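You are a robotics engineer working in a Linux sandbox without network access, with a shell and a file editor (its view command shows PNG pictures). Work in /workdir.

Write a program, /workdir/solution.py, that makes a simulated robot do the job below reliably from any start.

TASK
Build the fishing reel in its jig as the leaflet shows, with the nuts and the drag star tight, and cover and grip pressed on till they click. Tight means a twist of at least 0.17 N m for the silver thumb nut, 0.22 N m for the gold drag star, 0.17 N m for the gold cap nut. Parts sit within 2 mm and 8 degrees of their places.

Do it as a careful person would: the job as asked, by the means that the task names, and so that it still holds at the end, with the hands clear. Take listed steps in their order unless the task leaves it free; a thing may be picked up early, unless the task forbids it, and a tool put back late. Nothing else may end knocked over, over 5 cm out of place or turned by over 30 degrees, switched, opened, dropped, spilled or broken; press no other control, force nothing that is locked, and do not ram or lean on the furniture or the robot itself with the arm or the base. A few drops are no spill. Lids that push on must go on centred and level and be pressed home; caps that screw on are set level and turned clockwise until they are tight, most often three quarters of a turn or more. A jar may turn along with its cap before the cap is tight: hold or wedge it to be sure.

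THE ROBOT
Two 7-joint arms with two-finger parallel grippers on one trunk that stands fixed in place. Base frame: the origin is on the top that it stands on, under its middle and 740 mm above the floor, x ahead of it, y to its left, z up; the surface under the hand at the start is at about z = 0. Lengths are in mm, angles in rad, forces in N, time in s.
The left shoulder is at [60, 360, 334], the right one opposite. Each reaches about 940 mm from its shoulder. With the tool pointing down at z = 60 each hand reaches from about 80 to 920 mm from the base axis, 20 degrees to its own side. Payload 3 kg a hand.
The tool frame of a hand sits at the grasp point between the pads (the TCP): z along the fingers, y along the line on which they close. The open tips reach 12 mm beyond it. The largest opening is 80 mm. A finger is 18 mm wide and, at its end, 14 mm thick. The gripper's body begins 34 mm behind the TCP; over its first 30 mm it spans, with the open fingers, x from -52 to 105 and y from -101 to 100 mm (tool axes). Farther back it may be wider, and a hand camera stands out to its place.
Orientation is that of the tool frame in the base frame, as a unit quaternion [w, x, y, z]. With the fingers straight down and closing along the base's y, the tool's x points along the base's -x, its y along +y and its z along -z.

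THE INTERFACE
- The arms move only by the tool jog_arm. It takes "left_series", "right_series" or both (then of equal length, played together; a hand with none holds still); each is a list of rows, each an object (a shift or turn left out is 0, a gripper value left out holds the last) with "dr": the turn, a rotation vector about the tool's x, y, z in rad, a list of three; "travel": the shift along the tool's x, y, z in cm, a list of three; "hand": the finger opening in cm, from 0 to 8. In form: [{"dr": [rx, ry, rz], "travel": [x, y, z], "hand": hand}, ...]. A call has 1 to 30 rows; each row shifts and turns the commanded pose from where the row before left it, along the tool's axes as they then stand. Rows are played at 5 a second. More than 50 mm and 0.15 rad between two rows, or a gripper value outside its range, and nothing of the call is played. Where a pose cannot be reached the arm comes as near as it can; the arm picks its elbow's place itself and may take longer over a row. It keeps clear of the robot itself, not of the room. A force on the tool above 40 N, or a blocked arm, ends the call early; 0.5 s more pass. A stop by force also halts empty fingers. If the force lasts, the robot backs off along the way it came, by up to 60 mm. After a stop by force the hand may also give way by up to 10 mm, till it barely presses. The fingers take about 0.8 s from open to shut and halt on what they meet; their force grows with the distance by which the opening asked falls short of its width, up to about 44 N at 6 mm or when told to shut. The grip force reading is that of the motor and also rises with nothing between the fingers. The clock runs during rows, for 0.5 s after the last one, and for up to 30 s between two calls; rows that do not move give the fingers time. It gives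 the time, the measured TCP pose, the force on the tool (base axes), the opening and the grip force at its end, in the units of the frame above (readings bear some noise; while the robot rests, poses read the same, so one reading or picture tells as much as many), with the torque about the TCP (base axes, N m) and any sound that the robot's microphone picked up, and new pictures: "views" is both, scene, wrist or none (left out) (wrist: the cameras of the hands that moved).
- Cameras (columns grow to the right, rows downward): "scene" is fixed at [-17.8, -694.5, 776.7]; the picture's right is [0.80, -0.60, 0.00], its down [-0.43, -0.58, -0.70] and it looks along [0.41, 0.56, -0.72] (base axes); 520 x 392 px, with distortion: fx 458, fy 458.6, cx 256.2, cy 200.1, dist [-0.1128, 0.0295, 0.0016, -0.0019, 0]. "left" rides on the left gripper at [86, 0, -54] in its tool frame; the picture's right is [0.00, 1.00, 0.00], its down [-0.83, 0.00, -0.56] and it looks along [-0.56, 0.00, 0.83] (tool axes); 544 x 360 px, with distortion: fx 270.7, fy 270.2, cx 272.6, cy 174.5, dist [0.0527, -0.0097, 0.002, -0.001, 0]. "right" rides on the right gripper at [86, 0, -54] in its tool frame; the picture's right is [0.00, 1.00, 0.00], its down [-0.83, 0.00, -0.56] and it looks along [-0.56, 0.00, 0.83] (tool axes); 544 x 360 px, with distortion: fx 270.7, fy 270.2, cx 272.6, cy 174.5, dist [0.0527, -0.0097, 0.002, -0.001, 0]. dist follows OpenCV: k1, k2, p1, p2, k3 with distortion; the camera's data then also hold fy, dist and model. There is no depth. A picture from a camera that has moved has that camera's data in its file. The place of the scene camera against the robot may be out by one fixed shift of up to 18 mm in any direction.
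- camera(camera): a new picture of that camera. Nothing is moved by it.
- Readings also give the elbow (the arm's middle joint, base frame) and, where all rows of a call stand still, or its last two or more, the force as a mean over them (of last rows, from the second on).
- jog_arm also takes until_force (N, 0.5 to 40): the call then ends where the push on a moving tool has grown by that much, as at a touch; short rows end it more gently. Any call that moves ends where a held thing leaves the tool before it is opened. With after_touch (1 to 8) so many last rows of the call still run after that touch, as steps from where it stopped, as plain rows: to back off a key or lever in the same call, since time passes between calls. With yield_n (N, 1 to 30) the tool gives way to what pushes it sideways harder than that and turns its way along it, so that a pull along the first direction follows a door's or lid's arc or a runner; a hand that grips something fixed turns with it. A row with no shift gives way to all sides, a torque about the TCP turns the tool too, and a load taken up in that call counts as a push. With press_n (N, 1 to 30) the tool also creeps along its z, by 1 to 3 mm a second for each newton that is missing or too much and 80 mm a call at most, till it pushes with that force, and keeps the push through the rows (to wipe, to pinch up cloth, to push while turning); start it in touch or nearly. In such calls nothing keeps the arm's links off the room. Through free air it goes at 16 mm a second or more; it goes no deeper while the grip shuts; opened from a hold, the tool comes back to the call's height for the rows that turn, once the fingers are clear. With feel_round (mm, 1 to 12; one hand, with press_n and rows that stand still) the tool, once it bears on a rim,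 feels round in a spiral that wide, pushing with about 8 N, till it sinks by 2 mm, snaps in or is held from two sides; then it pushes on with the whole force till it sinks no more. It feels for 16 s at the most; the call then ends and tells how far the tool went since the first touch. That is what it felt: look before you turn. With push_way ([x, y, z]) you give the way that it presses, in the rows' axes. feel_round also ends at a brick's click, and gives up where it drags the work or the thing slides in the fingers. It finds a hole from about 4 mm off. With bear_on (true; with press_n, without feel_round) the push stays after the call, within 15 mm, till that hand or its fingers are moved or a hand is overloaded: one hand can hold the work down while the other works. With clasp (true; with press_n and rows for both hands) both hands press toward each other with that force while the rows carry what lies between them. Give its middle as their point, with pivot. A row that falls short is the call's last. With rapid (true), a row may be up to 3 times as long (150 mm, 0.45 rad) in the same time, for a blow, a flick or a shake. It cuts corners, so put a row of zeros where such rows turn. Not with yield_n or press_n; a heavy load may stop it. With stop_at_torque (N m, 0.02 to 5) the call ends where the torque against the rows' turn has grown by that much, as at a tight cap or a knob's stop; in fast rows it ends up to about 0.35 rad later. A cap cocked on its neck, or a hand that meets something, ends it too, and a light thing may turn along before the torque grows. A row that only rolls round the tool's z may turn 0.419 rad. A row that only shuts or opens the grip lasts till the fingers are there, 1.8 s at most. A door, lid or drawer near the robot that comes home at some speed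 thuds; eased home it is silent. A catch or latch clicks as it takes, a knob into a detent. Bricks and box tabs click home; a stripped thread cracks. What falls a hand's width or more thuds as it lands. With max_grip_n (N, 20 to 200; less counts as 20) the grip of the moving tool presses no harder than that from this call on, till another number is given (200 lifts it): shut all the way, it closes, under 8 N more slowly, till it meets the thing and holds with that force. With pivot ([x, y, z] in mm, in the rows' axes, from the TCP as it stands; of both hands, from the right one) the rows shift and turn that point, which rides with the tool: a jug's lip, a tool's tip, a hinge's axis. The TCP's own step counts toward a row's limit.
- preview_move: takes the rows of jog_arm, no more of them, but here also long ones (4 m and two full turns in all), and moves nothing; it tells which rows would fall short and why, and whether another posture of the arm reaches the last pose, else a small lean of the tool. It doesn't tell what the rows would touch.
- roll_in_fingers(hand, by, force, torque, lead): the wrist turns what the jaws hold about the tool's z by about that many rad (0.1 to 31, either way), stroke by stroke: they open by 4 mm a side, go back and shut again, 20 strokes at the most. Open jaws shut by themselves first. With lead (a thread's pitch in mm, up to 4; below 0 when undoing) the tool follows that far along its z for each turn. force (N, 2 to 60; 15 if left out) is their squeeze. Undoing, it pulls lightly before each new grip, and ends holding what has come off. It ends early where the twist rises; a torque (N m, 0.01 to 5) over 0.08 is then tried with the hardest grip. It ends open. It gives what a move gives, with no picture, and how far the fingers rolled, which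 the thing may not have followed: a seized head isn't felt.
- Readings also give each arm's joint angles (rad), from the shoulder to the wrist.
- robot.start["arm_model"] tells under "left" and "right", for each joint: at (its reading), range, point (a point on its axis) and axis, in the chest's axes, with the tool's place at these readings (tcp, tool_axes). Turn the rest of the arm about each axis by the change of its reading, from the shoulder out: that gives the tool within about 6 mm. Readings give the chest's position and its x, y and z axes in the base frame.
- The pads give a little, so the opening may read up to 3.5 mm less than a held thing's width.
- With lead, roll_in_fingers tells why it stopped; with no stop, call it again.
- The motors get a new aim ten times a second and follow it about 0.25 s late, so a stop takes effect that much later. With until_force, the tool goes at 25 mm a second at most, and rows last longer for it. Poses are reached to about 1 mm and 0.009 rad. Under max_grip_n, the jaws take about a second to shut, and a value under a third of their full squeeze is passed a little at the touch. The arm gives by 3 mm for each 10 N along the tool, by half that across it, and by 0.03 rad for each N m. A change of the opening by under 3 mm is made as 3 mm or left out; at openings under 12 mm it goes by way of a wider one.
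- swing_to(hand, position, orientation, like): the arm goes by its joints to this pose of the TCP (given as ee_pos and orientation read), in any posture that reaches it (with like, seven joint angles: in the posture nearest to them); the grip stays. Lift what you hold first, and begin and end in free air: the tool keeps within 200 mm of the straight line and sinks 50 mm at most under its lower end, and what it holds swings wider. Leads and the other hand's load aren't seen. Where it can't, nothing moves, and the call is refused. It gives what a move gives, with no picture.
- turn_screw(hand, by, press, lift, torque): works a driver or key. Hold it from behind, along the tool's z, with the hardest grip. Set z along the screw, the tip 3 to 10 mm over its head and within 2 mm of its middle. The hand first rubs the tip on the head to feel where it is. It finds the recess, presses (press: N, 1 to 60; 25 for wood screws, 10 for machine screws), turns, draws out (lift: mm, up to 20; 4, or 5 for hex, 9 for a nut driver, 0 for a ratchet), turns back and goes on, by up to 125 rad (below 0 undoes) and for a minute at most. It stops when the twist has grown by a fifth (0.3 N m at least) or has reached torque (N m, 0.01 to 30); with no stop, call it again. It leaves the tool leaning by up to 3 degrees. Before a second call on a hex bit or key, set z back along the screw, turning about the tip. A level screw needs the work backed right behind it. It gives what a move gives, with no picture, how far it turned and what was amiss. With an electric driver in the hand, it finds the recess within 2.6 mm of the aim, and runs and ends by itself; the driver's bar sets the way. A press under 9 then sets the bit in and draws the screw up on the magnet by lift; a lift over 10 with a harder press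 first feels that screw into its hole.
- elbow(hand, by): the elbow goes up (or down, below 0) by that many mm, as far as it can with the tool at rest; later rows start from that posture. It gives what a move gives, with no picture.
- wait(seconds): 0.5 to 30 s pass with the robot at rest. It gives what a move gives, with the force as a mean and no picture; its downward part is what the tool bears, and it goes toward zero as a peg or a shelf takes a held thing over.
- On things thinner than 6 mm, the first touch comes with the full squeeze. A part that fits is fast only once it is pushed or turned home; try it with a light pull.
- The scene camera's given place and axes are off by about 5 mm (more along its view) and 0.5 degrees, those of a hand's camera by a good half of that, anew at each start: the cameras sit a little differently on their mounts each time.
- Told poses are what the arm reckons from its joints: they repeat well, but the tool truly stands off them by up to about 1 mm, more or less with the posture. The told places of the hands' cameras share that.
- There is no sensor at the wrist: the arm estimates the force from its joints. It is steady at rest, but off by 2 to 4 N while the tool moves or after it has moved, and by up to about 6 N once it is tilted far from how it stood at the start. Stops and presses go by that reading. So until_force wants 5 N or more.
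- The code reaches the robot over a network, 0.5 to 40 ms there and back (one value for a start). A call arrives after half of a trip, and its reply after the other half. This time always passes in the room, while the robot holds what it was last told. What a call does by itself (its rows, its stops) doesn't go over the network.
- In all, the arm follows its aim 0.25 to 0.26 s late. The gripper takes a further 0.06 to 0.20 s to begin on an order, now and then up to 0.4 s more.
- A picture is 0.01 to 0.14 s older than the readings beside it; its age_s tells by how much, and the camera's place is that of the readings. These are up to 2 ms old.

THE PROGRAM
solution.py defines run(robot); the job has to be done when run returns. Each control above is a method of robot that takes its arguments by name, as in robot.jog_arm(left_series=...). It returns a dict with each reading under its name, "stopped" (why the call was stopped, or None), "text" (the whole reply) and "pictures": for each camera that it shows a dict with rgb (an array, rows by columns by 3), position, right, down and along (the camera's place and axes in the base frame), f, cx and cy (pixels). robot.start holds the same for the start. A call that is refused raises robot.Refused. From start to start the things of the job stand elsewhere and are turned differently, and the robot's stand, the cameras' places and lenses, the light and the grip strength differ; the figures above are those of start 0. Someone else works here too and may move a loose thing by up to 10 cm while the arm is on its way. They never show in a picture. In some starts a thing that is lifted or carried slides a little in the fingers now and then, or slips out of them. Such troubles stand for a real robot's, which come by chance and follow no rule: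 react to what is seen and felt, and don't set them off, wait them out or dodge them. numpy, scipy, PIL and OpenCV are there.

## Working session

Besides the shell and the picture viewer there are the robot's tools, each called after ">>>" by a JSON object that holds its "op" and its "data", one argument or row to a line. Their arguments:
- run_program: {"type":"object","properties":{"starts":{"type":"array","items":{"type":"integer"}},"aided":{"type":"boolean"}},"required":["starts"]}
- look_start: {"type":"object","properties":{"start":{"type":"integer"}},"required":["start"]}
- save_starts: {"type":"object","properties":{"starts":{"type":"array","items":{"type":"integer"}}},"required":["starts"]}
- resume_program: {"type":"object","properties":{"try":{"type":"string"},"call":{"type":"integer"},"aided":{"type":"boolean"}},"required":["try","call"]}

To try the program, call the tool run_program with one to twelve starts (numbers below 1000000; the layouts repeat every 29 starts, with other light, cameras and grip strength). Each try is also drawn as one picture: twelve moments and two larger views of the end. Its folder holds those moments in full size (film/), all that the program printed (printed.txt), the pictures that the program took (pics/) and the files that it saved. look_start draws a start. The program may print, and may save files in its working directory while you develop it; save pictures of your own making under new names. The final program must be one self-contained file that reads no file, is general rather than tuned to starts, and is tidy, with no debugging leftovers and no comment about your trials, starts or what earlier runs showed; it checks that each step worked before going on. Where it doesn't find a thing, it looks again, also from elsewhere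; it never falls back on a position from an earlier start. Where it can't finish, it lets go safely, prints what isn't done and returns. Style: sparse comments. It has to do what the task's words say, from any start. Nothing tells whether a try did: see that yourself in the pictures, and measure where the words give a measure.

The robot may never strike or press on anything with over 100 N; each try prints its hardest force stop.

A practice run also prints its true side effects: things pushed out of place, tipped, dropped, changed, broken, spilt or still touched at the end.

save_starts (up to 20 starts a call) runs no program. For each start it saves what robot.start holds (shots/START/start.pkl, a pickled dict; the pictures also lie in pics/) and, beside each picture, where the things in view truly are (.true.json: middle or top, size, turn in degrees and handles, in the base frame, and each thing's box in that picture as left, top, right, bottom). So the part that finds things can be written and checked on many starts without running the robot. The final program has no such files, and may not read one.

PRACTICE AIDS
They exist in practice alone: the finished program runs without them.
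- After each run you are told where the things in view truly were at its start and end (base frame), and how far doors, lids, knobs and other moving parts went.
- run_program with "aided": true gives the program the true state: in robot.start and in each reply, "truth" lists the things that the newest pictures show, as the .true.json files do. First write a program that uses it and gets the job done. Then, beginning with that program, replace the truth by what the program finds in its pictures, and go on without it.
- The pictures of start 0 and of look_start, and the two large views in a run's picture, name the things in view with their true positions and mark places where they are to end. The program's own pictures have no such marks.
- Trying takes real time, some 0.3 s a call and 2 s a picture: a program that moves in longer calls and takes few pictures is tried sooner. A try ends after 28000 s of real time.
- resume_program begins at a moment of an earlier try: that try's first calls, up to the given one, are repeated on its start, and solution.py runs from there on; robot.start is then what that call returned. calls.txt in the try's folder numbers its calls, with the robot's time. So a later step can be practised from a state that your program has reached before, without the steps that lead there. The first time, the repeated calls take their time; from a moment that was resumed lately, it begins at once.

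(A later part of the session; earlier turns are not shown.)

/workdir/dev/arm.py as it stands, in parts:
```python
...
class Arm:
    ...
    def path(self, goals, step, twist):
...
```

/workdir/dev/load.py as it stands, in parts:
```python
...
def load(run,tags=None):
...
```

>>> {"op": "run_program", "data": {
  "starts": [19,20,21,22,23]
}}

```text
start 19: the program ran to its end; ended at 2151 s after 1329 calls; force stops 0; side effects: none; picture: runs/039_start19/film.png
truly, at the start (base frame, mm): brass spool bush middle [344.0, 486.0, 18.0], turned 43.0 degrees; green braid spool middle [518.0, 433.0, 46.0], turned 64.0 degrees; reel foot middle [330.0, 579.0, 13.0], turned 95.0 degrees; frame pillar middle [289.0, 357.0, 42.0], turned -92.0 degrees; frame pillar middle [288.0, 302.0, 42.0], turned -92.0 degrees; reel head plate middle [394.0, 298.0, 48.0], turned -175.0 degrees; steel pinion middle [196.0, -75.0, 6.0], turned 173.0 degrees; brass main gear middle [173.0, -193.0, 5.0], turned -147.0 degrees; black drag washer middle [350.0, -40.0, 19.0], turned -90.0 degrees; steel drag washer middle [350.0, -110.0, 20.0], turned -90.0 degrees; black drag washer middle [350.0, -180.0, 19.0], turned -90.0 degrees; flanged drag sleeve middle [258.0, -36.0, 19.0], turned -9.0 degrees; crank arm middle [430.0, -71.0, 25.0], turned -91.0 degrees; silver thumb nut middle [183.0, 286.0, 7.0], turned 173.0 degrees; silver thumb nut middle [450.0, 62.0, 7.0], turned -24.0 degrees; black gear cover middle [428.0, 130.0, 13.0], turned -122.0 degrees
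truly, at the end (base frame, mm): green braid spool middle [285.0, 99.0, 70.0], turned -65.0 degrees; reel foot middle [330.0, 101.0, 60.0], turned 93.0 degrees; frame pillar middle [272.0, 57.0, 60.0], turned 72.0 degrees; reel head plate middle [285.0, 99.0, 129.0], turned -87.0 degrees; flanged drag sleeve middle [260.0, 98.0, 128.0], turned 166.0 degrees; crank arm middle [283.0, 100.0, 166.0], turned -87.0 degrees; silver thumb nut middle [272.0, 58.0, 109.0], turned 177.0 degrees; silver thumb nut middle [269.0, 140.0, 109.0], turned 88.0 degrees; black gear cover middle [267.0, 99.0, 114.0], turned -83.0 degrees; gold drag star middle [259.0, 96.0, 143.0], turned -121.0 degrees; gold cap nut middle [260.0, 98.0, 166.0], turned 93.0 degrees; black crank grip middle [322.0, 102.0, 175.0], turned -127.0 degrees
Fitting the foot: the foot seems to have been moved. Trying again.
Fitting the pillar: the pillar seems to have been moved. Trying again.
The reel is built.

start 20: the program ran to its end; ended at 2553 s after 1638 calls; force stops 0; side effects: none; picture: runs/039_start20/film.png
truly, at the start (base frame, mm): brass spool bush middle [396.0, 102.0, 8.0], turned 45.0 degrees; green braid spool middle [402.0, 572.0, 46.0], turned 102.0 degrees; reel foot middle [215.0, 369.0, 13.0], turned -79.0 degrees; frame pillar middle [290.0, 364.0, 42.0], turned -89.0 degrees; frame pillar middle [291.0, 309.0, 42.0], turned -89.0 degrees; reel head plate middle [376.0, 281.0, 48.0], turned -10.0 degrees; brass main gear middle [244.0, -320.0, 13.0], turned 122.0 degrees; black drag washer middle [350.0, -40.0, 19.0], turned -90.0 degrees; steel drag washer middle [350.0, -110.0, 20.0], turned -90.0 degrees; black drag washer middle [350.0, -180.0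, 19.0], turned -90.0 degrees; flanged drag sleeve middle [434.0, -298.0, 19.0], turned 1.0 degrees; crank arm middle [381.0, -153.0, 25.0], turned -3.0 degrees; silver thumb nut middle [461.0, 99.0, 7.0], turned -53.0 degrees; silver thumb nut middle [373.0, 439.0, 17.0], turned -68.0 degrees; black gear cover middle [238.0, -101.0, 21.0], turned -67.0 degrees; gold drag star middle [122.0, -128.0, 6.0], turned -177.0 degrees
truly, at the end (base frame, mm): green braid spool middle [285.0, 100.0, 70.0], turned -34.0 degrees; reel foot middle [329.0, 101.0, 60.0], turned -88.0 degrees; frame pillar middle [269.0, 141.0, 60.0], turned 110.0 degrees; frame pillar middle [271.0, 58.0, 60.0], turned -166.0 degrees; reel head plate middle [285.0, 100.0, 129.0], turned -88.0 degrees; steel pinion middle [430.0, 27.0, 6.0], turned 8.0 degrees; brass main gear middle [244.0, -320.0, 13.0], turned 122.0 degrees; black drag washer middle [350.0, -40.0, 19.0], turned -90.0 degrees; steel drag washer middle [350.0, -110.0, 20.0], turned -90.0 degrees; black drag washer middle [350.0, -180.0, 19.0], turned -90.0 degrees; flanged drag sleeve middle [434.0, -298.0, 19.0], turned 1.0 degrees; crank arm middle [381.0, -153.0, 25.0], turned -3.0 degrees; silver thumb nut middle [239.0, 88.0, 114.0], turned -32.0 degrees; silver thumb nut middle [269.0, 140.0, 109.0], turned -101.0 degrees; black gear cover middle [238.0, -101.0, 21.0], turned -67.0 degrees; gold drag star middle [122.0, -128.0, 6.0], turned -177.0 degrees
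Fitting the bush: the bush seems to have been moved. Trying again.
Fitting the nut: the nut is not held as it should be. Trying again.
Stopped: the nut does not go into its place. Not done: nut, pinion, gear, black washer, steel washer, black washer, sleeve, cover, star, crank, cap, grip.

start 21: the program ran to its end; ended at 2146 s after 1340 calls; force stops 0; side effects: none; picture: runs/039_start21/film.png
truly, at the start (base frame, mm): brass spool bush middle [487.0, 391.0, 8.0], turned 34.0 degrees; green braid spool middle [497.0, 464.0, 46.0], turned -80.0 degrees; reel foot middle [286.0, 516.0, 13.0], turned 19.0 degrees; frame pillar middle [278.0, 315.0, 42.0], turned -92.0 degrees; frame pillar middle [276.0, 260.0, 42.0], turned -92.0 degrees; reel head plate middle [386.0, 302.0, 48.0], turned -4.0 degrees; steel pinion middle [506.0, -254.0, 6.0], turned -99.0 degrees; brass main gear middle [104.0, -90.0, 5.0], turned 149.0 degrees; black drag washer middle [350.0, -90.0, 19.0], turned -90.0 degrees; steel drag washer middle [350.0, -160.0, 20.0], turned -90.0 degrees; black drag washer middle [350.0, -230.0, 19.0], turned -90.0 degrees; flanged drag sleeve middle [238.0, -373.0, 15.0], turned 62.0 degrees; crank arm middle [382.0, -361.0, 25.0], turned 159.0 degrees; silver thumb nut middle [192.0, 439.0, 7.0], turned -50.0 degrees; silver thumb nut middle [426.0, 37.0, 7.0], turned 32.0 degrees; black gear cover middle [445.0, 103.0, 13.0], turned 90.0 degrees
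truly, at the end (base frame, mm): green braid spool middle [285.0, 49.0, 70.0], turned 105.0 degrees; reel foot middle [329.0, 51.0, 60.0], turned 93.0 degrees; frame pillar middle [272.0, 7.0, 60.0], turned -3.0 degrees; frame pillar middle [268.0, 89.0, 60.0], turned 173.0 degrees; reel head plate middle [285.0, 49.0, 129.0], turned -87.0 degrees; flanged drag sleeve middle [260.0, 48.0, 128.0], turned 48.0 degrees; crank arm middle [283.0, 49.0, 166.0], turned -87.0 degrees; silver thumb nut middle [272.0, 7.0, 109.0], turned 55.0 degrees; silver thumb nut middle [268.0, 89.0, 109.0], turned 94.0 degrees; black gear cover middle [267.0, 48.0, 114.0], turned -87.0 degrees; gold drag star middle [258.0, 46.0, 143.0], turned -127.0 degrees; gold cap nut middle [259.0, 48.0, 166.0], turned -136.0 degrees; black crank grip middle [321.0, 51.0, 175.0], turned 162.0 degrees
Fitting the nut: the cover was moved. Trying again.
Fitting the nut: the cover was moved. Trying again.
The reel is built.

start 22: the program ran to its end; ended at 1941 s after 1206 calls; force stops 0; side effects: none; picture: runs/039_start22/film.png
truly, at the start (base frame, mm): brass spool bush middle [460.0, 377.0, 18.0], turned -126.0 degrees; green braid spool middle [201.0, 403.0, 46.0], turned -131.0 degrees; reel foot middle [384.0, 194.0, 23.0], turned 76.0 degrees; frame pillar middle [285.0, 269.0, 42.0], turned -92.0 degrees; frame pillar middle [283.0, 214.0, 42.0], turned -92.0 degrees; reel head plate middle [415.0, 30.0, 38.0], turned 104.0 degrees; brass main gear middle [545.0, -207.0, 5.0], turned 33.0 degrees; black drag washer middle [350.0, -140.0, 19.0], turned -90.0 degrees; steel drag washer middle [350.0, -210.0, 20.0], turned -90.0 degrees; black drag washer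 middle [350.0, -280.0, 19.0], turned -90.0 degrees; flanged drag sleeve middle [445.0, -96.0, 15.0], turned -153.0 degrees; crank arm middle [394.0, -424.0, 25.0], turned -109.0 degrees; silver thumb nut middle [196.0, 245.0, 7.0], turned 78.0 degrees; silver thumb nut middle [367.0, 474.0, 7.0], turned -110.0 degrees; black gear cover middle [225.0, -95.0, 17.0], turned 95.0 degrees; gold drag star middle [536.0, -368.0, 6.0], turned 114.0 degrees
truly, at the end (base frame, mm): green braid spool middle [285.0, -1.0, 70.0], turned -116.0 degrees; reel foot middle [329.0, 2.0, 60.0], turned -87.0 degrees; frame pillar middle [268.0, 40.0, 60.0], turned -145.0 degrees; frame pillar middle [272.0, -43.0, 60.0], turned -57.0 degrees; reel head plate middle [285.0, -1.0, 129.0], turned -87.0 degrees; flanged drag sleeve middle [260.0, -3.0, 128.0], turned -38.0 degrees; crank arm middle [283.0, -1.0, 166.0], turned -87.0 degrees; silver thumb nut middle [268.0, 40.0, 109.0], turned 34.0 degrees; silver thumb nut middle [272.0, -43.0, 109.0], turned 49.0 degrees; black gear cover middle [267.0, -2.0, 114.0], turned -86.0 degrees; gold drag star middle [258.0, -4.0, 143.0], turned -131.0 degrees; gold cap nut middle [260.0, -2.0, 166.0], turned -43.0 degrees; black crank grip middle [321.0, 1.0, 175.0], turned 37.0 degrees
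The reel is built.

start 23: the program ran to its end; ended at 2275 s after 1428 calls; force stops 0; side effects: none; picture: runs/039_start23/film.png
truly, at the start (base frame, mm): brass spool bush middle [316.0, 228.0, 18.0], turned -177.0 degrees; green braid spool middle [196.0, 351.0, 46.0], turned 101.0 degrees; reel foot middle [253.0, 428.0, 38.0], turned -165.0 degrees; frame pillar middle [283.0, 360.0, 42.0], turned -90.0 degrees; frame pillar middle [283.0, 305.0, 42.0], turned -90.0 degrees; reel head plate middle [400.0, 267.0, 48.0], turned -90.0 degrees; steel pinion middle [371.0, 140.0, 6.0], turned -71.0 degrees; brass main gear middle [449.0, 118.0, 5.0], turned -111.0 degrees; black drag washer middle [334.0, -49.0, 19.0], turned -90.0 degrees; steel drag washer middle [334.0, -119.0, 20.0], turned -90.0 degrees; black drag washer middle [334.0, -189.0, 19.0], turned -90.0 degrees; flanged drag sleeve middle [372.0, 50.0, 9.0], turned 143.0 degrees; crank arm middle [395.0, -196.0, 25.0], turned 159.0 degrees; silver thumb nut middle [418.0, 351.0, 17.0], turned 15.0 degrees; silver thumb nut middle [238.0, 542.0, 7.0], turned -60.0 degrees; black gear cover middle [232.0, -35.0, 23.0], turned -49.0 degrees
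truly, at the end (base frame, mm): green braid spool middle [285.0, 99.0, 70.0], turned 136.0 degrees; reel foot middle [329.0, 102.0, 60.0], turned -87.0 degrees; frame pillar middle [272.0, 57.0, 60.0], turned 130.0 degrees; reel head plate middle [285.0, 99.0, 129.0], turned -87.0 degrees; flanged drag sleeve middle [260.0, 98.0, 128.0], turned 109.0 degrees; crank arm middle [283.0, 100.0, 166.0], turned -86.0 degrees; silver thumb nut middle [268.0, 140.0, 109.0], turned -114.0 degrees; silver thumb nut middle [272.0, 57.0, 109.0], turned 91.0 degrees; black gear cover middle [267.0, 98.0, 114.0], turned -91.0 degrees; gold drag star middle [258.0, 98.0, 143.0], turned 169.0 degrees; gold cap nut middle [260.0, 98.0, 166.0], turned 176.0 degrees; black crank grip middle [321.0, 102.0, 175.0], turned 55.0 degrees
Fitting the gear: something is in the way at the gear. Trying again.
The reel is built.
```

```bash
cd /workdir; ls runs/039_start20 runs/039_start20/film; ls runs/039_start20/pics | wc -l; ls runs/039_start20/pics | sed -n '1,6p;300,304p'; python3 - <<'EOF'
L=[l.split() for l in open('/workdir/runs/039_start20/calls.txt')]
s=''; n=0
for l in L:
    c={'jog_arm':'j','swing_to':'s','camera':'C','wait':'W'}.get(l[3],'?')
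    if c=='C': n+=1
    if int(l[0])%100==1: s+=f"\n{l[0]} {l[1]} pic{n} "
    s+=c
print(s)
EOF
```

```text
runs/039_start20:
calls.txt
film
film.png
pics
printed.txt
solution.py

runs/039_start20/film:
00_0s.png
01_74s.png
02_130s.png
03_260s.png
04_393s.png
05_640s.png
06_875s.png
07_1260s.png
08_1497s.png
09_1855s.png
10_2169s.png
11_2553s.png
1120
000_left.json
000_left.png
000_right.json
000_right.png
000_scene.json
000_scene.png
1267_right.png
1270_right.json
1270_right.png
1272_right.json
1272_right.png

1 1.2 pic0 jjsssCsCssCsCsssCsCssCssCsCssssCsCsCssCsCsCsCsCsCssCsCsCsssCsCsCsCsCsCsCsCssCsCsCsCsCsCsCsssCssCsssC
101 204.1 pic39 ssCjssCssCWWsCsCssCsCsCssCssCjsssCssCjjjCjsssCsssCjCjjjjjssCssCsssCsCjsssCssCjjjCjssssCsCjCjjjsCsCss
201 416.1 pic67 sssCsCssCjssssCssCjjjCjssssssCjjjjsCsCssCjssCsCjjjCjssssCssCjCjjjssssCsCssCsCjssCsCjjjCjssCsCjCjjjjj
301 614.5 pic93 jsCssCsCsCjssCsCjjjCjsssCsCjCjjjjsCssCsCsCjsssssCsCjjjCjssCsCjCjjjssCsCsssCsCjssCsCjjjCjsCjjjjsssCss
401 800.7 pic123 CjsssssssCsssCjjjCjsssCsCjCjjjjjjjjjjjjjjjjjjjjjjjjjjjjjjjjjjjjjjjjjjjjjjjjjjjjjjjjjjjjjjjjjjjjjjjjj
501 927.2 pic129 jjjjjjjjjjjjjjjjjjjjjjjjjjjjjjjjjjjjjjjjjjjjjjjjjjjjjjjssCssCssCssCjssssssCsCjjjCjssCsCjCjjjjjjjWjjj
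601 1063.0 pic139 WssCsCssssCsCsCsCsCsCssssCsCsssCsCsCssCsCsCssCsssCsCsCsCsCsCsCsCssCsCsCsCsCsCsCsssCssCssssCsCsCssCsC
701 1210.3 pic178 ssCsCssCsssCsCsCsCsCssCsCsCsCsCsCsCsCsssCsCsCsCsCsCssCsCsCsssCsssCsCsCsCsCssCsssCsCssCssCsCssCsssCsC
801 1355.3 pic218 ssCsCsCsCsssCsCsCssCsCsCssCsssCsCsCsCsCsCsCsCssCsCsCsCsCsCsCsssCssCssssCsCsCssCsCssCsCssCsssCsCsCsCs
901 1485.4 pic259 CssCsCsCsCsCsCsCsCsssCsCsCsCsCsCssCsCsCsssCsssCsCsCsCsCssCsssCsCssCssCsCssCssCsCsCssCsCsCssCsssCsCsC
1001 1643.9 pic299 sCsCsCsCsCssCsCsCsCsCsCsCsssCssCssssCsCsCssCsCssCsCssCsssCsCsCsCsCssCsCsCsCsCsCsCsCsssCsCsCsCsCsCssC
1101 1780.9 pic341 sCsCsssCsssCsCsCsCsCssCsssCsCssCssCsCssCssCsCsCssCsCsCssCsssCsCsCsCsCsCsCsCssCsCsCsCsCsCsCsssCssCsss
1201 1934.5 pic380 sCsCsCssCsCssCsCssCsssCsCsCsCsCssCsCsCsCsCsCsCsCsssCsCsCsCsCsCssCsCsCsssCsssCsCsCsCsCssCsssCsCssCssC
1301 2059.0 pic421 sCssCssCsCsCssCsCsCssCsssCsCsCsCsCsCsCsCssCsCsCsCsCsCsCsssCssCssssCsCsCssCsCssCsCssCsssCsCsCsCsCssCs
1401 2214.7 pic462 CsCsCsCsCsCsCsssCsCsCsCsCsCssCsCsCsssCsssCsCsCsCsCssCsssCsCssCssCsCssCssCsCsCssCsCsCssCsssCsCsCsCsCs
1501 2360.0 pic503 CsCsCssCsCsCsCsCsCsCsssCssCssssCsCsCssCsCssCsCssCsssCsCsCsCsCssCsCsCsCsCsCsCsCsssCsCsCsCsCsCssCsCsCs
1601 2490.6 pic544 ssCsssCsCsCsCsCssCsssCsCssCssCsCssCWWs
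```

View /workdir/runs/039_start20/film.png

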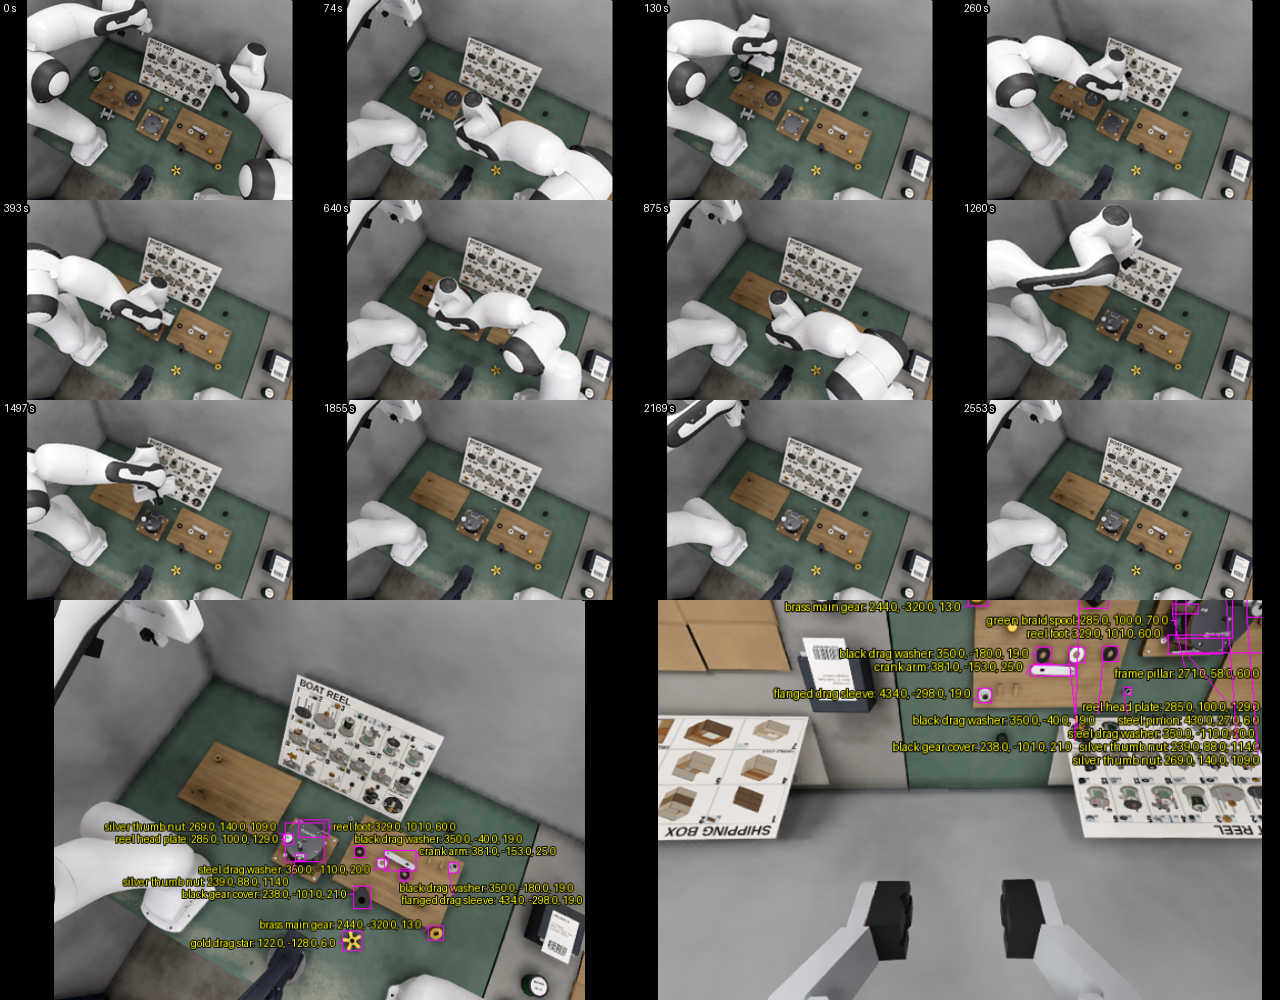

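```bash
cd /workdir; ls runs/039_start20/pics | grep -E "^(42[0-9]|5[6-9][0-9]|60[0-9]|61[0-9])_.*png" | tr '\n' ' '; python3 - <<'EOF'
import glob,json,cv2,numpy as np
ims=[]
for n in (428,576,580,587,589,604,606,611):
    for f in glob.glob(f'/workdir/runs/039_start20/pics/{n}_*.png'):
        im=cv2.imread(f); j=json.load(open(f[:-3]+'json')); print(n,{k:j[k] for k in j if k in('position','along','age_s')})
        c=cv2.resize(im[70:270,160:384],None,fx=2,fy=2,interpolation=cv2.INTER_CUBIC); cv2.putText(c,str(n),(5,20),0,.7,(0,255,255),2); ims.append(c)
while len(ims)%4: ims.append(0*ims[0])
cv2.imwrite('/tmp/m.png',np.vstack([np.hstack(ims[i:i+4]) for i in range(0,len(ims),4)]))
EOF
sed -n '426,440p;583,602p' runs/039_start20/calls.txt | tr '\n' ';'
```

```text
420_left.png 422_left.png 426_left.png 429_left.png 602_right.png 605_right.png 608_right.png 611_right.png 611 {'position': [499.9, 77.4, 170.2], 'along': [-0.2247, 0.1276, -0.9661], 'age_s': 0.024}
426 833.6 s jog_arm;427 833.6 s camera;428 836.0 s jog_arm;429 837.1 s jog_arm;430 839.0 s jog_arm;431 839.7 s jog_arm;432 841.0 s jog_arm;433 842.3 s jog_arm;434 843.8 s jog_arm;435 845.1 s jog_arm;436 846.2 s jog_arm;437 847.5 s jog_arm;438 848.6 s jog_arm;439 850.0 s jog_arm;440 851.3 s jog_arm;583 1040.4 s swing_to;584 1041.8 s swing_to;585 1041.8 s camera;586 1043.0 s swing_to;587 1043.0 s camera;588 1045.0 s jog_arm;589 1045.0 s camera;590 1047.5 s jog_arm;591 1049.2 s jog_arm;592 1049.9 s jog_arm;593 1050.6 s jog_arm;594 1052.8 s jog_arm;595 1053.5 s jog_arm;596 1055.9 s jog_arm;597 1057.4 s wait;598 1058.8 s jog_arm;599 1059.8 s jog_arm;600 1061.5 s jog_arm;601 1063.0 s wait;602 1067.3 s swing_to;
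```

View /tmp/m.png

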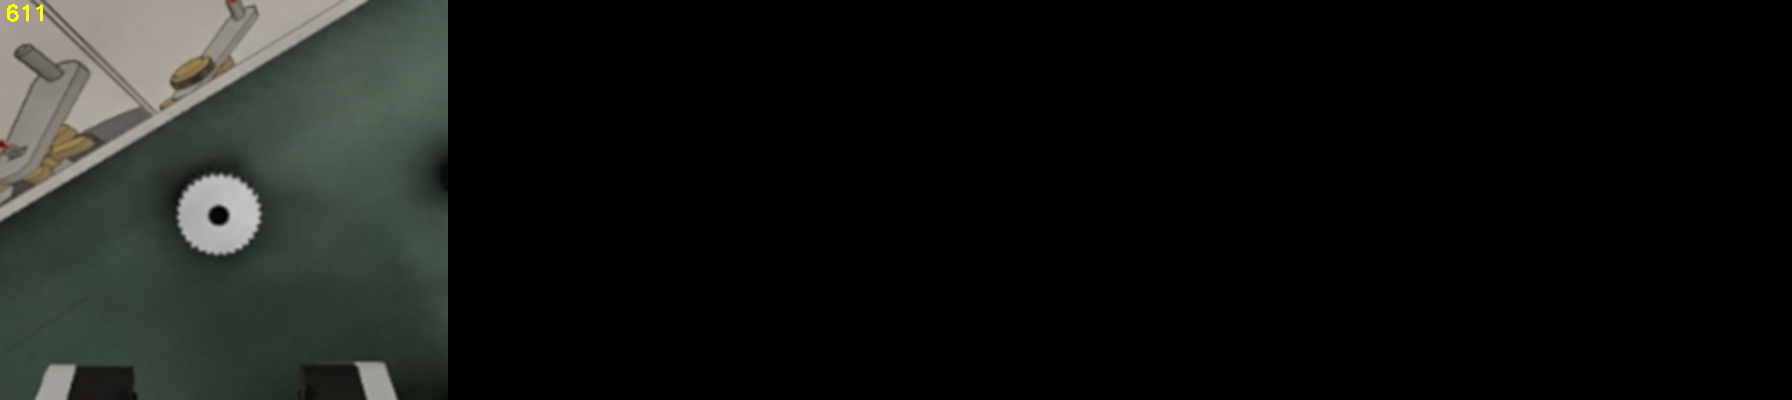

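```bash
cd /workdir; sed -n '/^def quality/,$p' dev/find.py; sed -n '/    def cover/,/    def nearest\|    @cached/p' dev/view.py | head -50
```

```text
def quality(thing, views):
    """How well the pictures bear the thing out, and in how many of them it shows."""
    evidence, most, shown = tally(thing.shape, thing.pose[None], views)[:, 0]
    return evidence / max(most, 1), shown


def convincing(part, views):
    faint = part.kind == "black washer" or part.kind == "pillar" and abs(part.pose[2, 2]) > 0.8
    fit, shown = quality(part, views)
    return fit > (0.15 if faint else 0.2 if part.kind in ("pinion", "grip") else 0.35) and shown > 0.4


def vanished(part, views):
    """Whether the pictures fail to bear the part out and show the bare bench in its place."""
    cells = [(view, view.cells(view.project(apply(part.pose, part.shape.skin)))) for view in views]
    other = np.hstack([view.evidence[at][view.free[at] > 0, 2 * OTHER + 1] for view, at in cells] + [0])
    return quality(part, views)[0] < 0.1 and other.mean() < (60 if part.shape.radius > 15 else 0)


def sharpness(shape, place, views):
    """How closely the model's edges lie on those of the pictures."""
    terms = [edge_terms(shape, place, view, 1.5) for view in views]
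    return sum(t[2].sum() for t in terms) / max(sum(t[4].sum() for t in terms), 1)


def likeness(kind, place, views):
    return sharpness(shape_of(kind), place, views) + 0.5 * quality(Thing(kind, place), views)[0]


def turned_to_holes(place, views, centre, angles):
    """The head plate turned about a point of its own, so that its holes lie on those in the pictures."""
    rings = np.vstack([np.c_[circle(r, *at), np.full(20, 10)] for at in LONG_RODS + SHORT_RODS for r in (1.3, 4.4)])
    places, worth = place @ pose([*centre, 0]) @ spin(deg(angles)) @ inv(pose([*centre, 0])), np.zeros(len(angles))
    for view in views:
        cells = view.cells(view.project(from_tools(places, rings).reshape(-1, 4, 2, 20, 3)))
        step = np.linalg.norm(np.median(np.diff(view.tone[cells], axis=2)[:, :, 0], 2), axis=2) * view.free[cells].all((2, 3))
        worth += (step / (step + 0.5)).sum(1)
    return places[worth.argmax()] if worth.max() > np.median(worth) + 1 else place


def calibrate(jig, views):
    """Fit the jig and the place of one hand's camera to each other."""
    mount, fits = views[0].mount, []

    def for_mounts(mounts):
        return sum(match(jig.shape, view.frame @ inv(view.told @ mounts) @ place, view)[0] for view in views)

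    for quarter in range(4):
        place, mount[:] = jig.pose @ spin(quarter * np.pi / 2), np.eye(4)
        for size in (1, 0.5):
            place = climb(lambda p: total(jig.shape, p, views), place[None], np.zeros(3), 3 * size * FLAT, 6)[0]
            mount[:] = climb(for_mounts, mount[None].copy(), np.zeros(3), size * np.array([2, 2, 3, 0.004, 0.004, 0.004]), 6)[0]
        place = refine(jig.shape, place, views, 3 * FLAT, (4, 3, 3, 2, 2, 1.5, 1.5, 1.5), 0.3, (3, 3, 5, 0.01, 0.01, 0.01))
        fits.append((sharpness(jig.shape, place, views), place, mount.copy()))
    fit, jig.pose, mount[:] = max(fits, key=lambda f: f[0])
    return fit


def guesses(shape, usual, views, room, count):
    """Random resting places that put a point of the body on a pixel of its material."""
    downs = shape.rests[RANDOM.integers(len(shape.rests), size=count)]
    downs[:count // 2] = usual
    stood = unit(np.cross(downs, -Z) + 1e-6 * X) * np.arccos(-downs[:, 2:])
    leans = RANDOM.normal(size=(count, 3)) * [0.25, 0.25, 0] * RANDOM.integers(2, size=(count, 1))
    rots = turn(leans) @ turn(RANDOM.uniform(0, 7, (count, 1)) * Z) @ turn(stood)
    picks = RANDOM.integers(len(shape.skin), size=(count, 24))
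    picks = picks[np.arange(count), np.minimum(shape.skin_normal[picks] @ rots[:, 2, :, None], 0.6).argmax(1)[:, 0]]
    spots, lowest = (rots @ shape.skin[picks, :, None])[..., 0], (rots[:, 2] @ shape.corners.T).min(1)
    places = []
    for material in np.unique(shape.skin_material):
        found = [np.argwhere((view.evidence[..., 2 * material] > 20) & (view.free > 0)) for view in views]
        owner, pixels = np.repeat(np.arange(len(views)), [len(f) for f in found]), np.vstack(found)[:, ::-1]
        ours = np.flatnonzero(shape.skin_material[picks] == material)
        drawn = RANDOM.integers(max(len(pixels), 1), size=len(ours))
        for k in np.unique(owner[drawn] if len(pixels) else []):
            which, eye, rays = ours[owner[drawn] == k], views[k].eye, views[k].rays(pixels[drawn[owner[drawn] == k]])
            height = points = spots[which, 2] - lowest[which]
            for _ in range(2):
                points = eye + rays * ((height - eye[2]) / np.minimum(rays[:, 2], -0.1))[:, None]
                height = spots[which, 2] - lowest[which] + room.floor(points) + RANDOM.exponential(2, len(which))
            places.append(pose(points - spots[which], rots[which])[room.on_bench(points)])
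    return np.vstack(places + [np.zeros((0, 4, 4))])


def merit(kind, places, views, room):
    """The pictures' evidence for each place, less a share where the body would float, sink or lean."""
    shape = shape_of(kind)
    corners = from_tools(places, shape.corners[::max(1, len(shape.corners) // 30)])
    gap = (corners[..., 2] - room.floor(corners, -3)).min(1)
    lean = np.arccos(np.clip((-places[:, 2, :3] @ np.vstack([shape.rests, -Z]).T).max(1), -1, 1))
    doubt = 0.03 * np.maximum(-gap - 1, 0) + 0.01 * np.maximum(gap - 1, 0) + lean * shape.high[2] / 250
    doubt += 0.02 * np.minimum(tilt_of(places), 1.5) + ~room.on_bench(corners).all(1)
    evidence, most, shown = tally(shape, places, views)
    return (evidence - doubt * most) / (shown + 0.7)


def laid(part, downs):
    """The part turned about its middle onto the nearest of these faces, and that face."""
    down = max(downs, key=lambda d: -part.pose[2, :3] @ d)
    return Thing(part.kind, pose(part.middle, align(part.pose[:3, :3] @ down, -Z)) @ pose(-part.middle) @ part.pose), down


def settle(part, views, room, slack=0.4):
    """Fit a loose part's edges; one that has nothing to lean on, or all but rests on a face, is set square."""
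    shape = part.shape
    part.pose = refine(shape, part.pose, views, (2, 2, 2, 0.15, 0.15, 0.15), slack=slack)
    square, down = laid(part, np.vstack([shape.rests, -Z]))
    floor = room.plain_floor(square, part)
    lean = np.arccos(np.clip(-part.pose[2, :3] @ down, -1, 1))
    if not 0.01 < abs(down[2]) < 0.999 and lean < (0.05 if floor is None else 0.3):
        if floor is not None:
            square.pose[2, 3] += floor - apply(square.pose, shape.corners)[:, 2].min()
        part.pose = refine(shape, square.pose, views, (1, 1, 1 if floor is None else 0.2, 0, 0, 0.1), (3, 2, 1.5, 1.5), slack)
    if part.kind == "head plate":
        part.pose = turned_to_holes(part.pose, views, (0, 0), np.arange(-180, 180))
    part.score = merit(part.kind, part.pose[None], views, room)[0] * (0.3 + sharpness(shape, part.pose, views))
    return part


def likelier(one, other, views):
    """Of two fits, the better one, going mostly by the edges that they do not share."""
    sums = np.zeros((2, 2))
    for view in views:
        terms = [edge_terms(part.shape, part.pose, view, 1.5) for part in (one, other)]
        for row, (points, _, weights, _, spans), (rival, *_) in zip(sums, terms, terms[::-1]):
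            own = cKDTree(view.project(rival)).query(view.project(points))[0] > 2.5
            row += weights[own].sum(), spans[own].sum()
    marks = [one.score, other.score] * (0.25 + sums[:, 0] / (sums[:, 1] + 10))
    return (one, other)[marks.argmax()]


def right_way_round(part, views, room):
    """The part as it was found, or else turned in much the same space, if the pictures bear that out better."""
    if part.kind in (*REVERSIBLE, "spool", "head plate"):
        return part
    centre, spread = part.shape.middle, np.repeat([2, 0.25], 3)
    turns = turn(np.pi * np.eye(3)) if part.kind in SPINS else np.array([align(Z, way) for way in OUTLOOKS[::14]])
    places = [climb(lambda p: merit(part.kind, p, views, room), place[None], centre, spread, 8)[0]
              for place in part.pose @ pose(centre, turns) @ pose(-centre)]
    best, *rivals = sorted([part] + [settle(Thing(part.kind, place), views, room) for place in places], key=lambda t: -t.score)
    for rival in rivals:
        if rival.score > 0.7 * best.score and (part.kind in SPINS or tilt_of(inv(best.pose) @ rival.pose) > 1):
            best = likelier(best, rival, views)
    return best


def seated(kind, views, room, near):
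    """Parts that stand on their pegs on the boards: there is no doubt what they are."""
    found = []
    for seat in room.seats(kind):
        part = Thing(kind, pose(seat))
        if near is None or np.linalg.norm(part.middle - near) < 30:
            part.pose = climb(lambda p: total(part.shape, p, views), part.pose[None], np.zeros(3), 1.5 * FLAT, 5)[0]
            if quality(part, views)[0] > 0.1:
                found.append(settle(part, views, room))
                part.score += 1000
    return found


def candidates(kind, views, room, number, near):
    shape, found = shape_of(kind), seated(kind, views, room, near)
    places = guesses(shape, usual_down(kind), views, room, 4000)
    middles = from_tools(places, shape.middle[None])[:, 0]
    scores = merit(kind, places, views, room)
    if near is not None:
        scores[np.linalg.norm(middles - near, axis=1) > 15 + shape.radius / 2] = -np.inf
    for void in room.voids if near is None else ():
        scores[np.linalg.norm(middles - void, axis=1) < 20] = -np.inf
    for _ in range(number):
        if not (scores > 0).any():
            break
        close = np.linalg.norm(middles - middles[scores.argmax()], axis=1) < max(16, 0.7 * shape.radius)
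        own = [view for view in views if view.frames(middles[scores.argmax()], shape.radius)]
        spread, fits = np.repeat([2 + shape.radius / 12, 0.25], 3), []
        for group in (close & (tilt_of(places) < 0.8), close & (tilt_of(places) >= 0.8)):
            if group.any():
                fits.append(climb(lambda p: merit(kind, p, own, room), places[group], shape.middle, spread, 12))
        found += [settle(Thing(kind, place), own, room) for place, score in fits if score > 0.7 * max(f[1] for f in fits)]
        scores[close] = -np.inf
    return [part for part in found if not any(part.lies_in(t) for t in (room.leaflet, *room.trunk, *room.parts))
            and convincing(part, views)]


def find_parts(kinds, views, room, near=None):
    """The likeliest place for each of these parts, among what the pictures show and nothing known explains."""
    for view in views:
        view.screen(room.things())
        outside = np.ones_like(view.free)
        view.cover(outside, lattice(*(room.mat + [[0, 10], [-12, -12]]).T, [0]).reshape(-1, 3), 0)
        view.free[outside > 0] = 0
    found = [thing for kind in set(kinds) for thing in candidates(kind, views, room, 2 if kind in LARGE else 6, near)]
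    found, sites = sorted(found, key=lambda t: -t.score), []
    table = np.zeros((len(kinds), len(found) + len(kinds)))
    picks = {}
    for thing in found:
        site = next((i for i, other in enumerate(sites) if thing.lies_in(other) or other.lies_in(thing)), len(sites))
        sites += [thing] * (site == len(sites))
        for row in np.flatnonzero(np.array(kinds) == thing.kind):
            if thing.score > table[row, site]:
                table[row, site], picks[row, site] = thing.score, thing
    return [picks[pair] for pair in zip(*linear_sum_assignment(-table)) if pair in picks]
    def cover(self, mask, points, margin):
        """Blank the outline of a convex cloud of points."""
        p = apply(inv(self.frame), points)
        if not self.frames(points).all():
            ends = p[::max(1, len(p) // 8)]
            p = np.vstack([p, np.linspace(ends[:, None], ends[None], 25).reshape(-1, 3)])
        p = p[p[:, 2] > 5]
        if len(p):
            outline = cv2.convexHull(np.round(self.pixels(p)).astype(np.int32))
            cv2.fillConvexPoly(mask, outline, 0)
            if margin:
                cv2.polylines(mask, [outline], True, 0, 2 * margin)

    def screen(self, things, target=None):
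        """Leave out the pixels of these things, or only of their pieces that may hide the target."""
        self.free = self.bare.copy()
        limit, level = (np.linalg.norm(target.middle - self.eye), target.points[:, 2].min() + 2) if target else (np.inf, -np.inf)
        for thing in things:
            if thing.kind.endswith("board") or not self.frames(thing.middle, 1.5 * thing.shape.radius):
                continue
            for cloud in thing.shape.clouds[thing.shape.slab:]:
                cloud = apply(thing.pose, cloud)
                if np.linalg.norm(cloud.mean(0) - self.eye) < limit and cloud[:, 2].max() > level:
                    self.cover(self.free, cloud, round(1.5 + thing.shape.cell))

    @cached_property
```

```bash
cd /workdir; cat > /tmp/pic.py <<'EOF'
import glob,json,cv2,numpy as np,os,sys
run=sys.argv[1]
F=sorted([f for f in glob.glob(f'/workdir/runs/{run}/pics/*.png') if not os.path.basename(f).startswith('000')],key=lambda f:int(os.path.basename(f).split('_')[0]))
C=[int(l.split()[0]) for l in open(f'/workdir/runs/{run}/calls.txt') if 'camera' in l]; P=dict(zip(C,F))
if __name__=='__main__':
    ims=[]
    for n in map(int,sys.argv[2:]):
        f=P[n]; im=cv2.imread(f); j=json.load(open(f[:-3]+'json')); print(n,f[-14:],{k:j[k] for k in j if k in('position','along','age_s')})
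        c=cv2.resize(im[100:300,160:384],None,fx=2,fy=2,interpolation=cv2.INTER_CUBIC); cv2.putText(c,str(n),(5,20),0,.7,(0,255,255),2); ims.append(c)
    while len(ims)%4: ims.append(0*ims[0])
    cv2.imwrite('/tmp/m.png',np.vstack([np.hstack(ims[i:i+4]) for i in range(0,len(ims),4)])); print(len(F),len(C),j)
EOF
python3 /tmp/pic.py 039_start20 $(grep camera runs/039_start20/calls.txt | awk '$1==427||$1>=570&&$1<=616{print $1}')
```

```text
427 /468_right.png {'position': [314.4, 66.6, 189.8], 'along': [-0.2912, 0.4824, -0.8261], 'age_s': 0.032}
575 s/620_left.png {'position': [375.8, 27.6, 124.0], 'along': [0.5586, -0.0274, -0.8289], 'age_s': 0.046}
577 s/622_left.png {'position': [375.9, 102.7, 113.7], 'along': [0.5593, -0.029, -0.8284], 'age_s': 0.029}
581 s/626_left.png {'position': [375.2, 99.2, 69.5], 'along': [0.5598, -0.0005, -0.8287], 'age_s': 0.054}
585 s/630_left.png {'position': [270.7, 99.4, 215.5], 'along': [0.4883, -0.2753, -0.8281], 'age_s': 0.023}
587 s/632_left.png {'position': [196.0, 99.6, 204.9], 'along': [0.4885, -0.2747, -0.8281], 'age_s': 0.042}
589 s/634_left.png {'position': [196.4, 100.4, 187.8], 'along': [0.4867, -0.2784, -0.828], 'age_s': 0.032}
604 s/649_left.png {'position': [375.8, 119.1, 211.0], 'along': [-0.6636, -0.3877, -0.6398], 'age_s': 0.054}
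606 s/651_left.png {'position': [315.1, -21.4, 240.0], 'along': [-0.2808, 0.4976, -0.8207], 'age_s': 0.054}
611 /657_right.png {'position': [164.2, -4.3, 211.5], 'along': [0.6605, 0.3839, -0.6452], 'age_s': 0.047}
613 /659_right.png {'position': [242.3, 107.4, 258.5], 'along': [0.1731, -0.3108, -0.9345], 'age_s': 0.046}
615 /661_right.png {'position': [181.7, 108.5, 291.7], 'along': [0.2977, -0.1711, -0.9392], 'age_s': 0.029}
557 557 {'position': [181.7, 108.5, 291.7], 'right': [0.4964, 0.8681, -0.0008], 'down': [0.8155, -0.466, 0.3434], 'along': [0.2977, -0.1711, -0.9392], 'f': 270.7, 'cx': 272.6, 'cy': 174.5, 'fy': 270.2, 'dist': [0.0527, -0.0097, 0.002, -0.001, 0], 'model': 'radial', 'age_s': 0.029}
```

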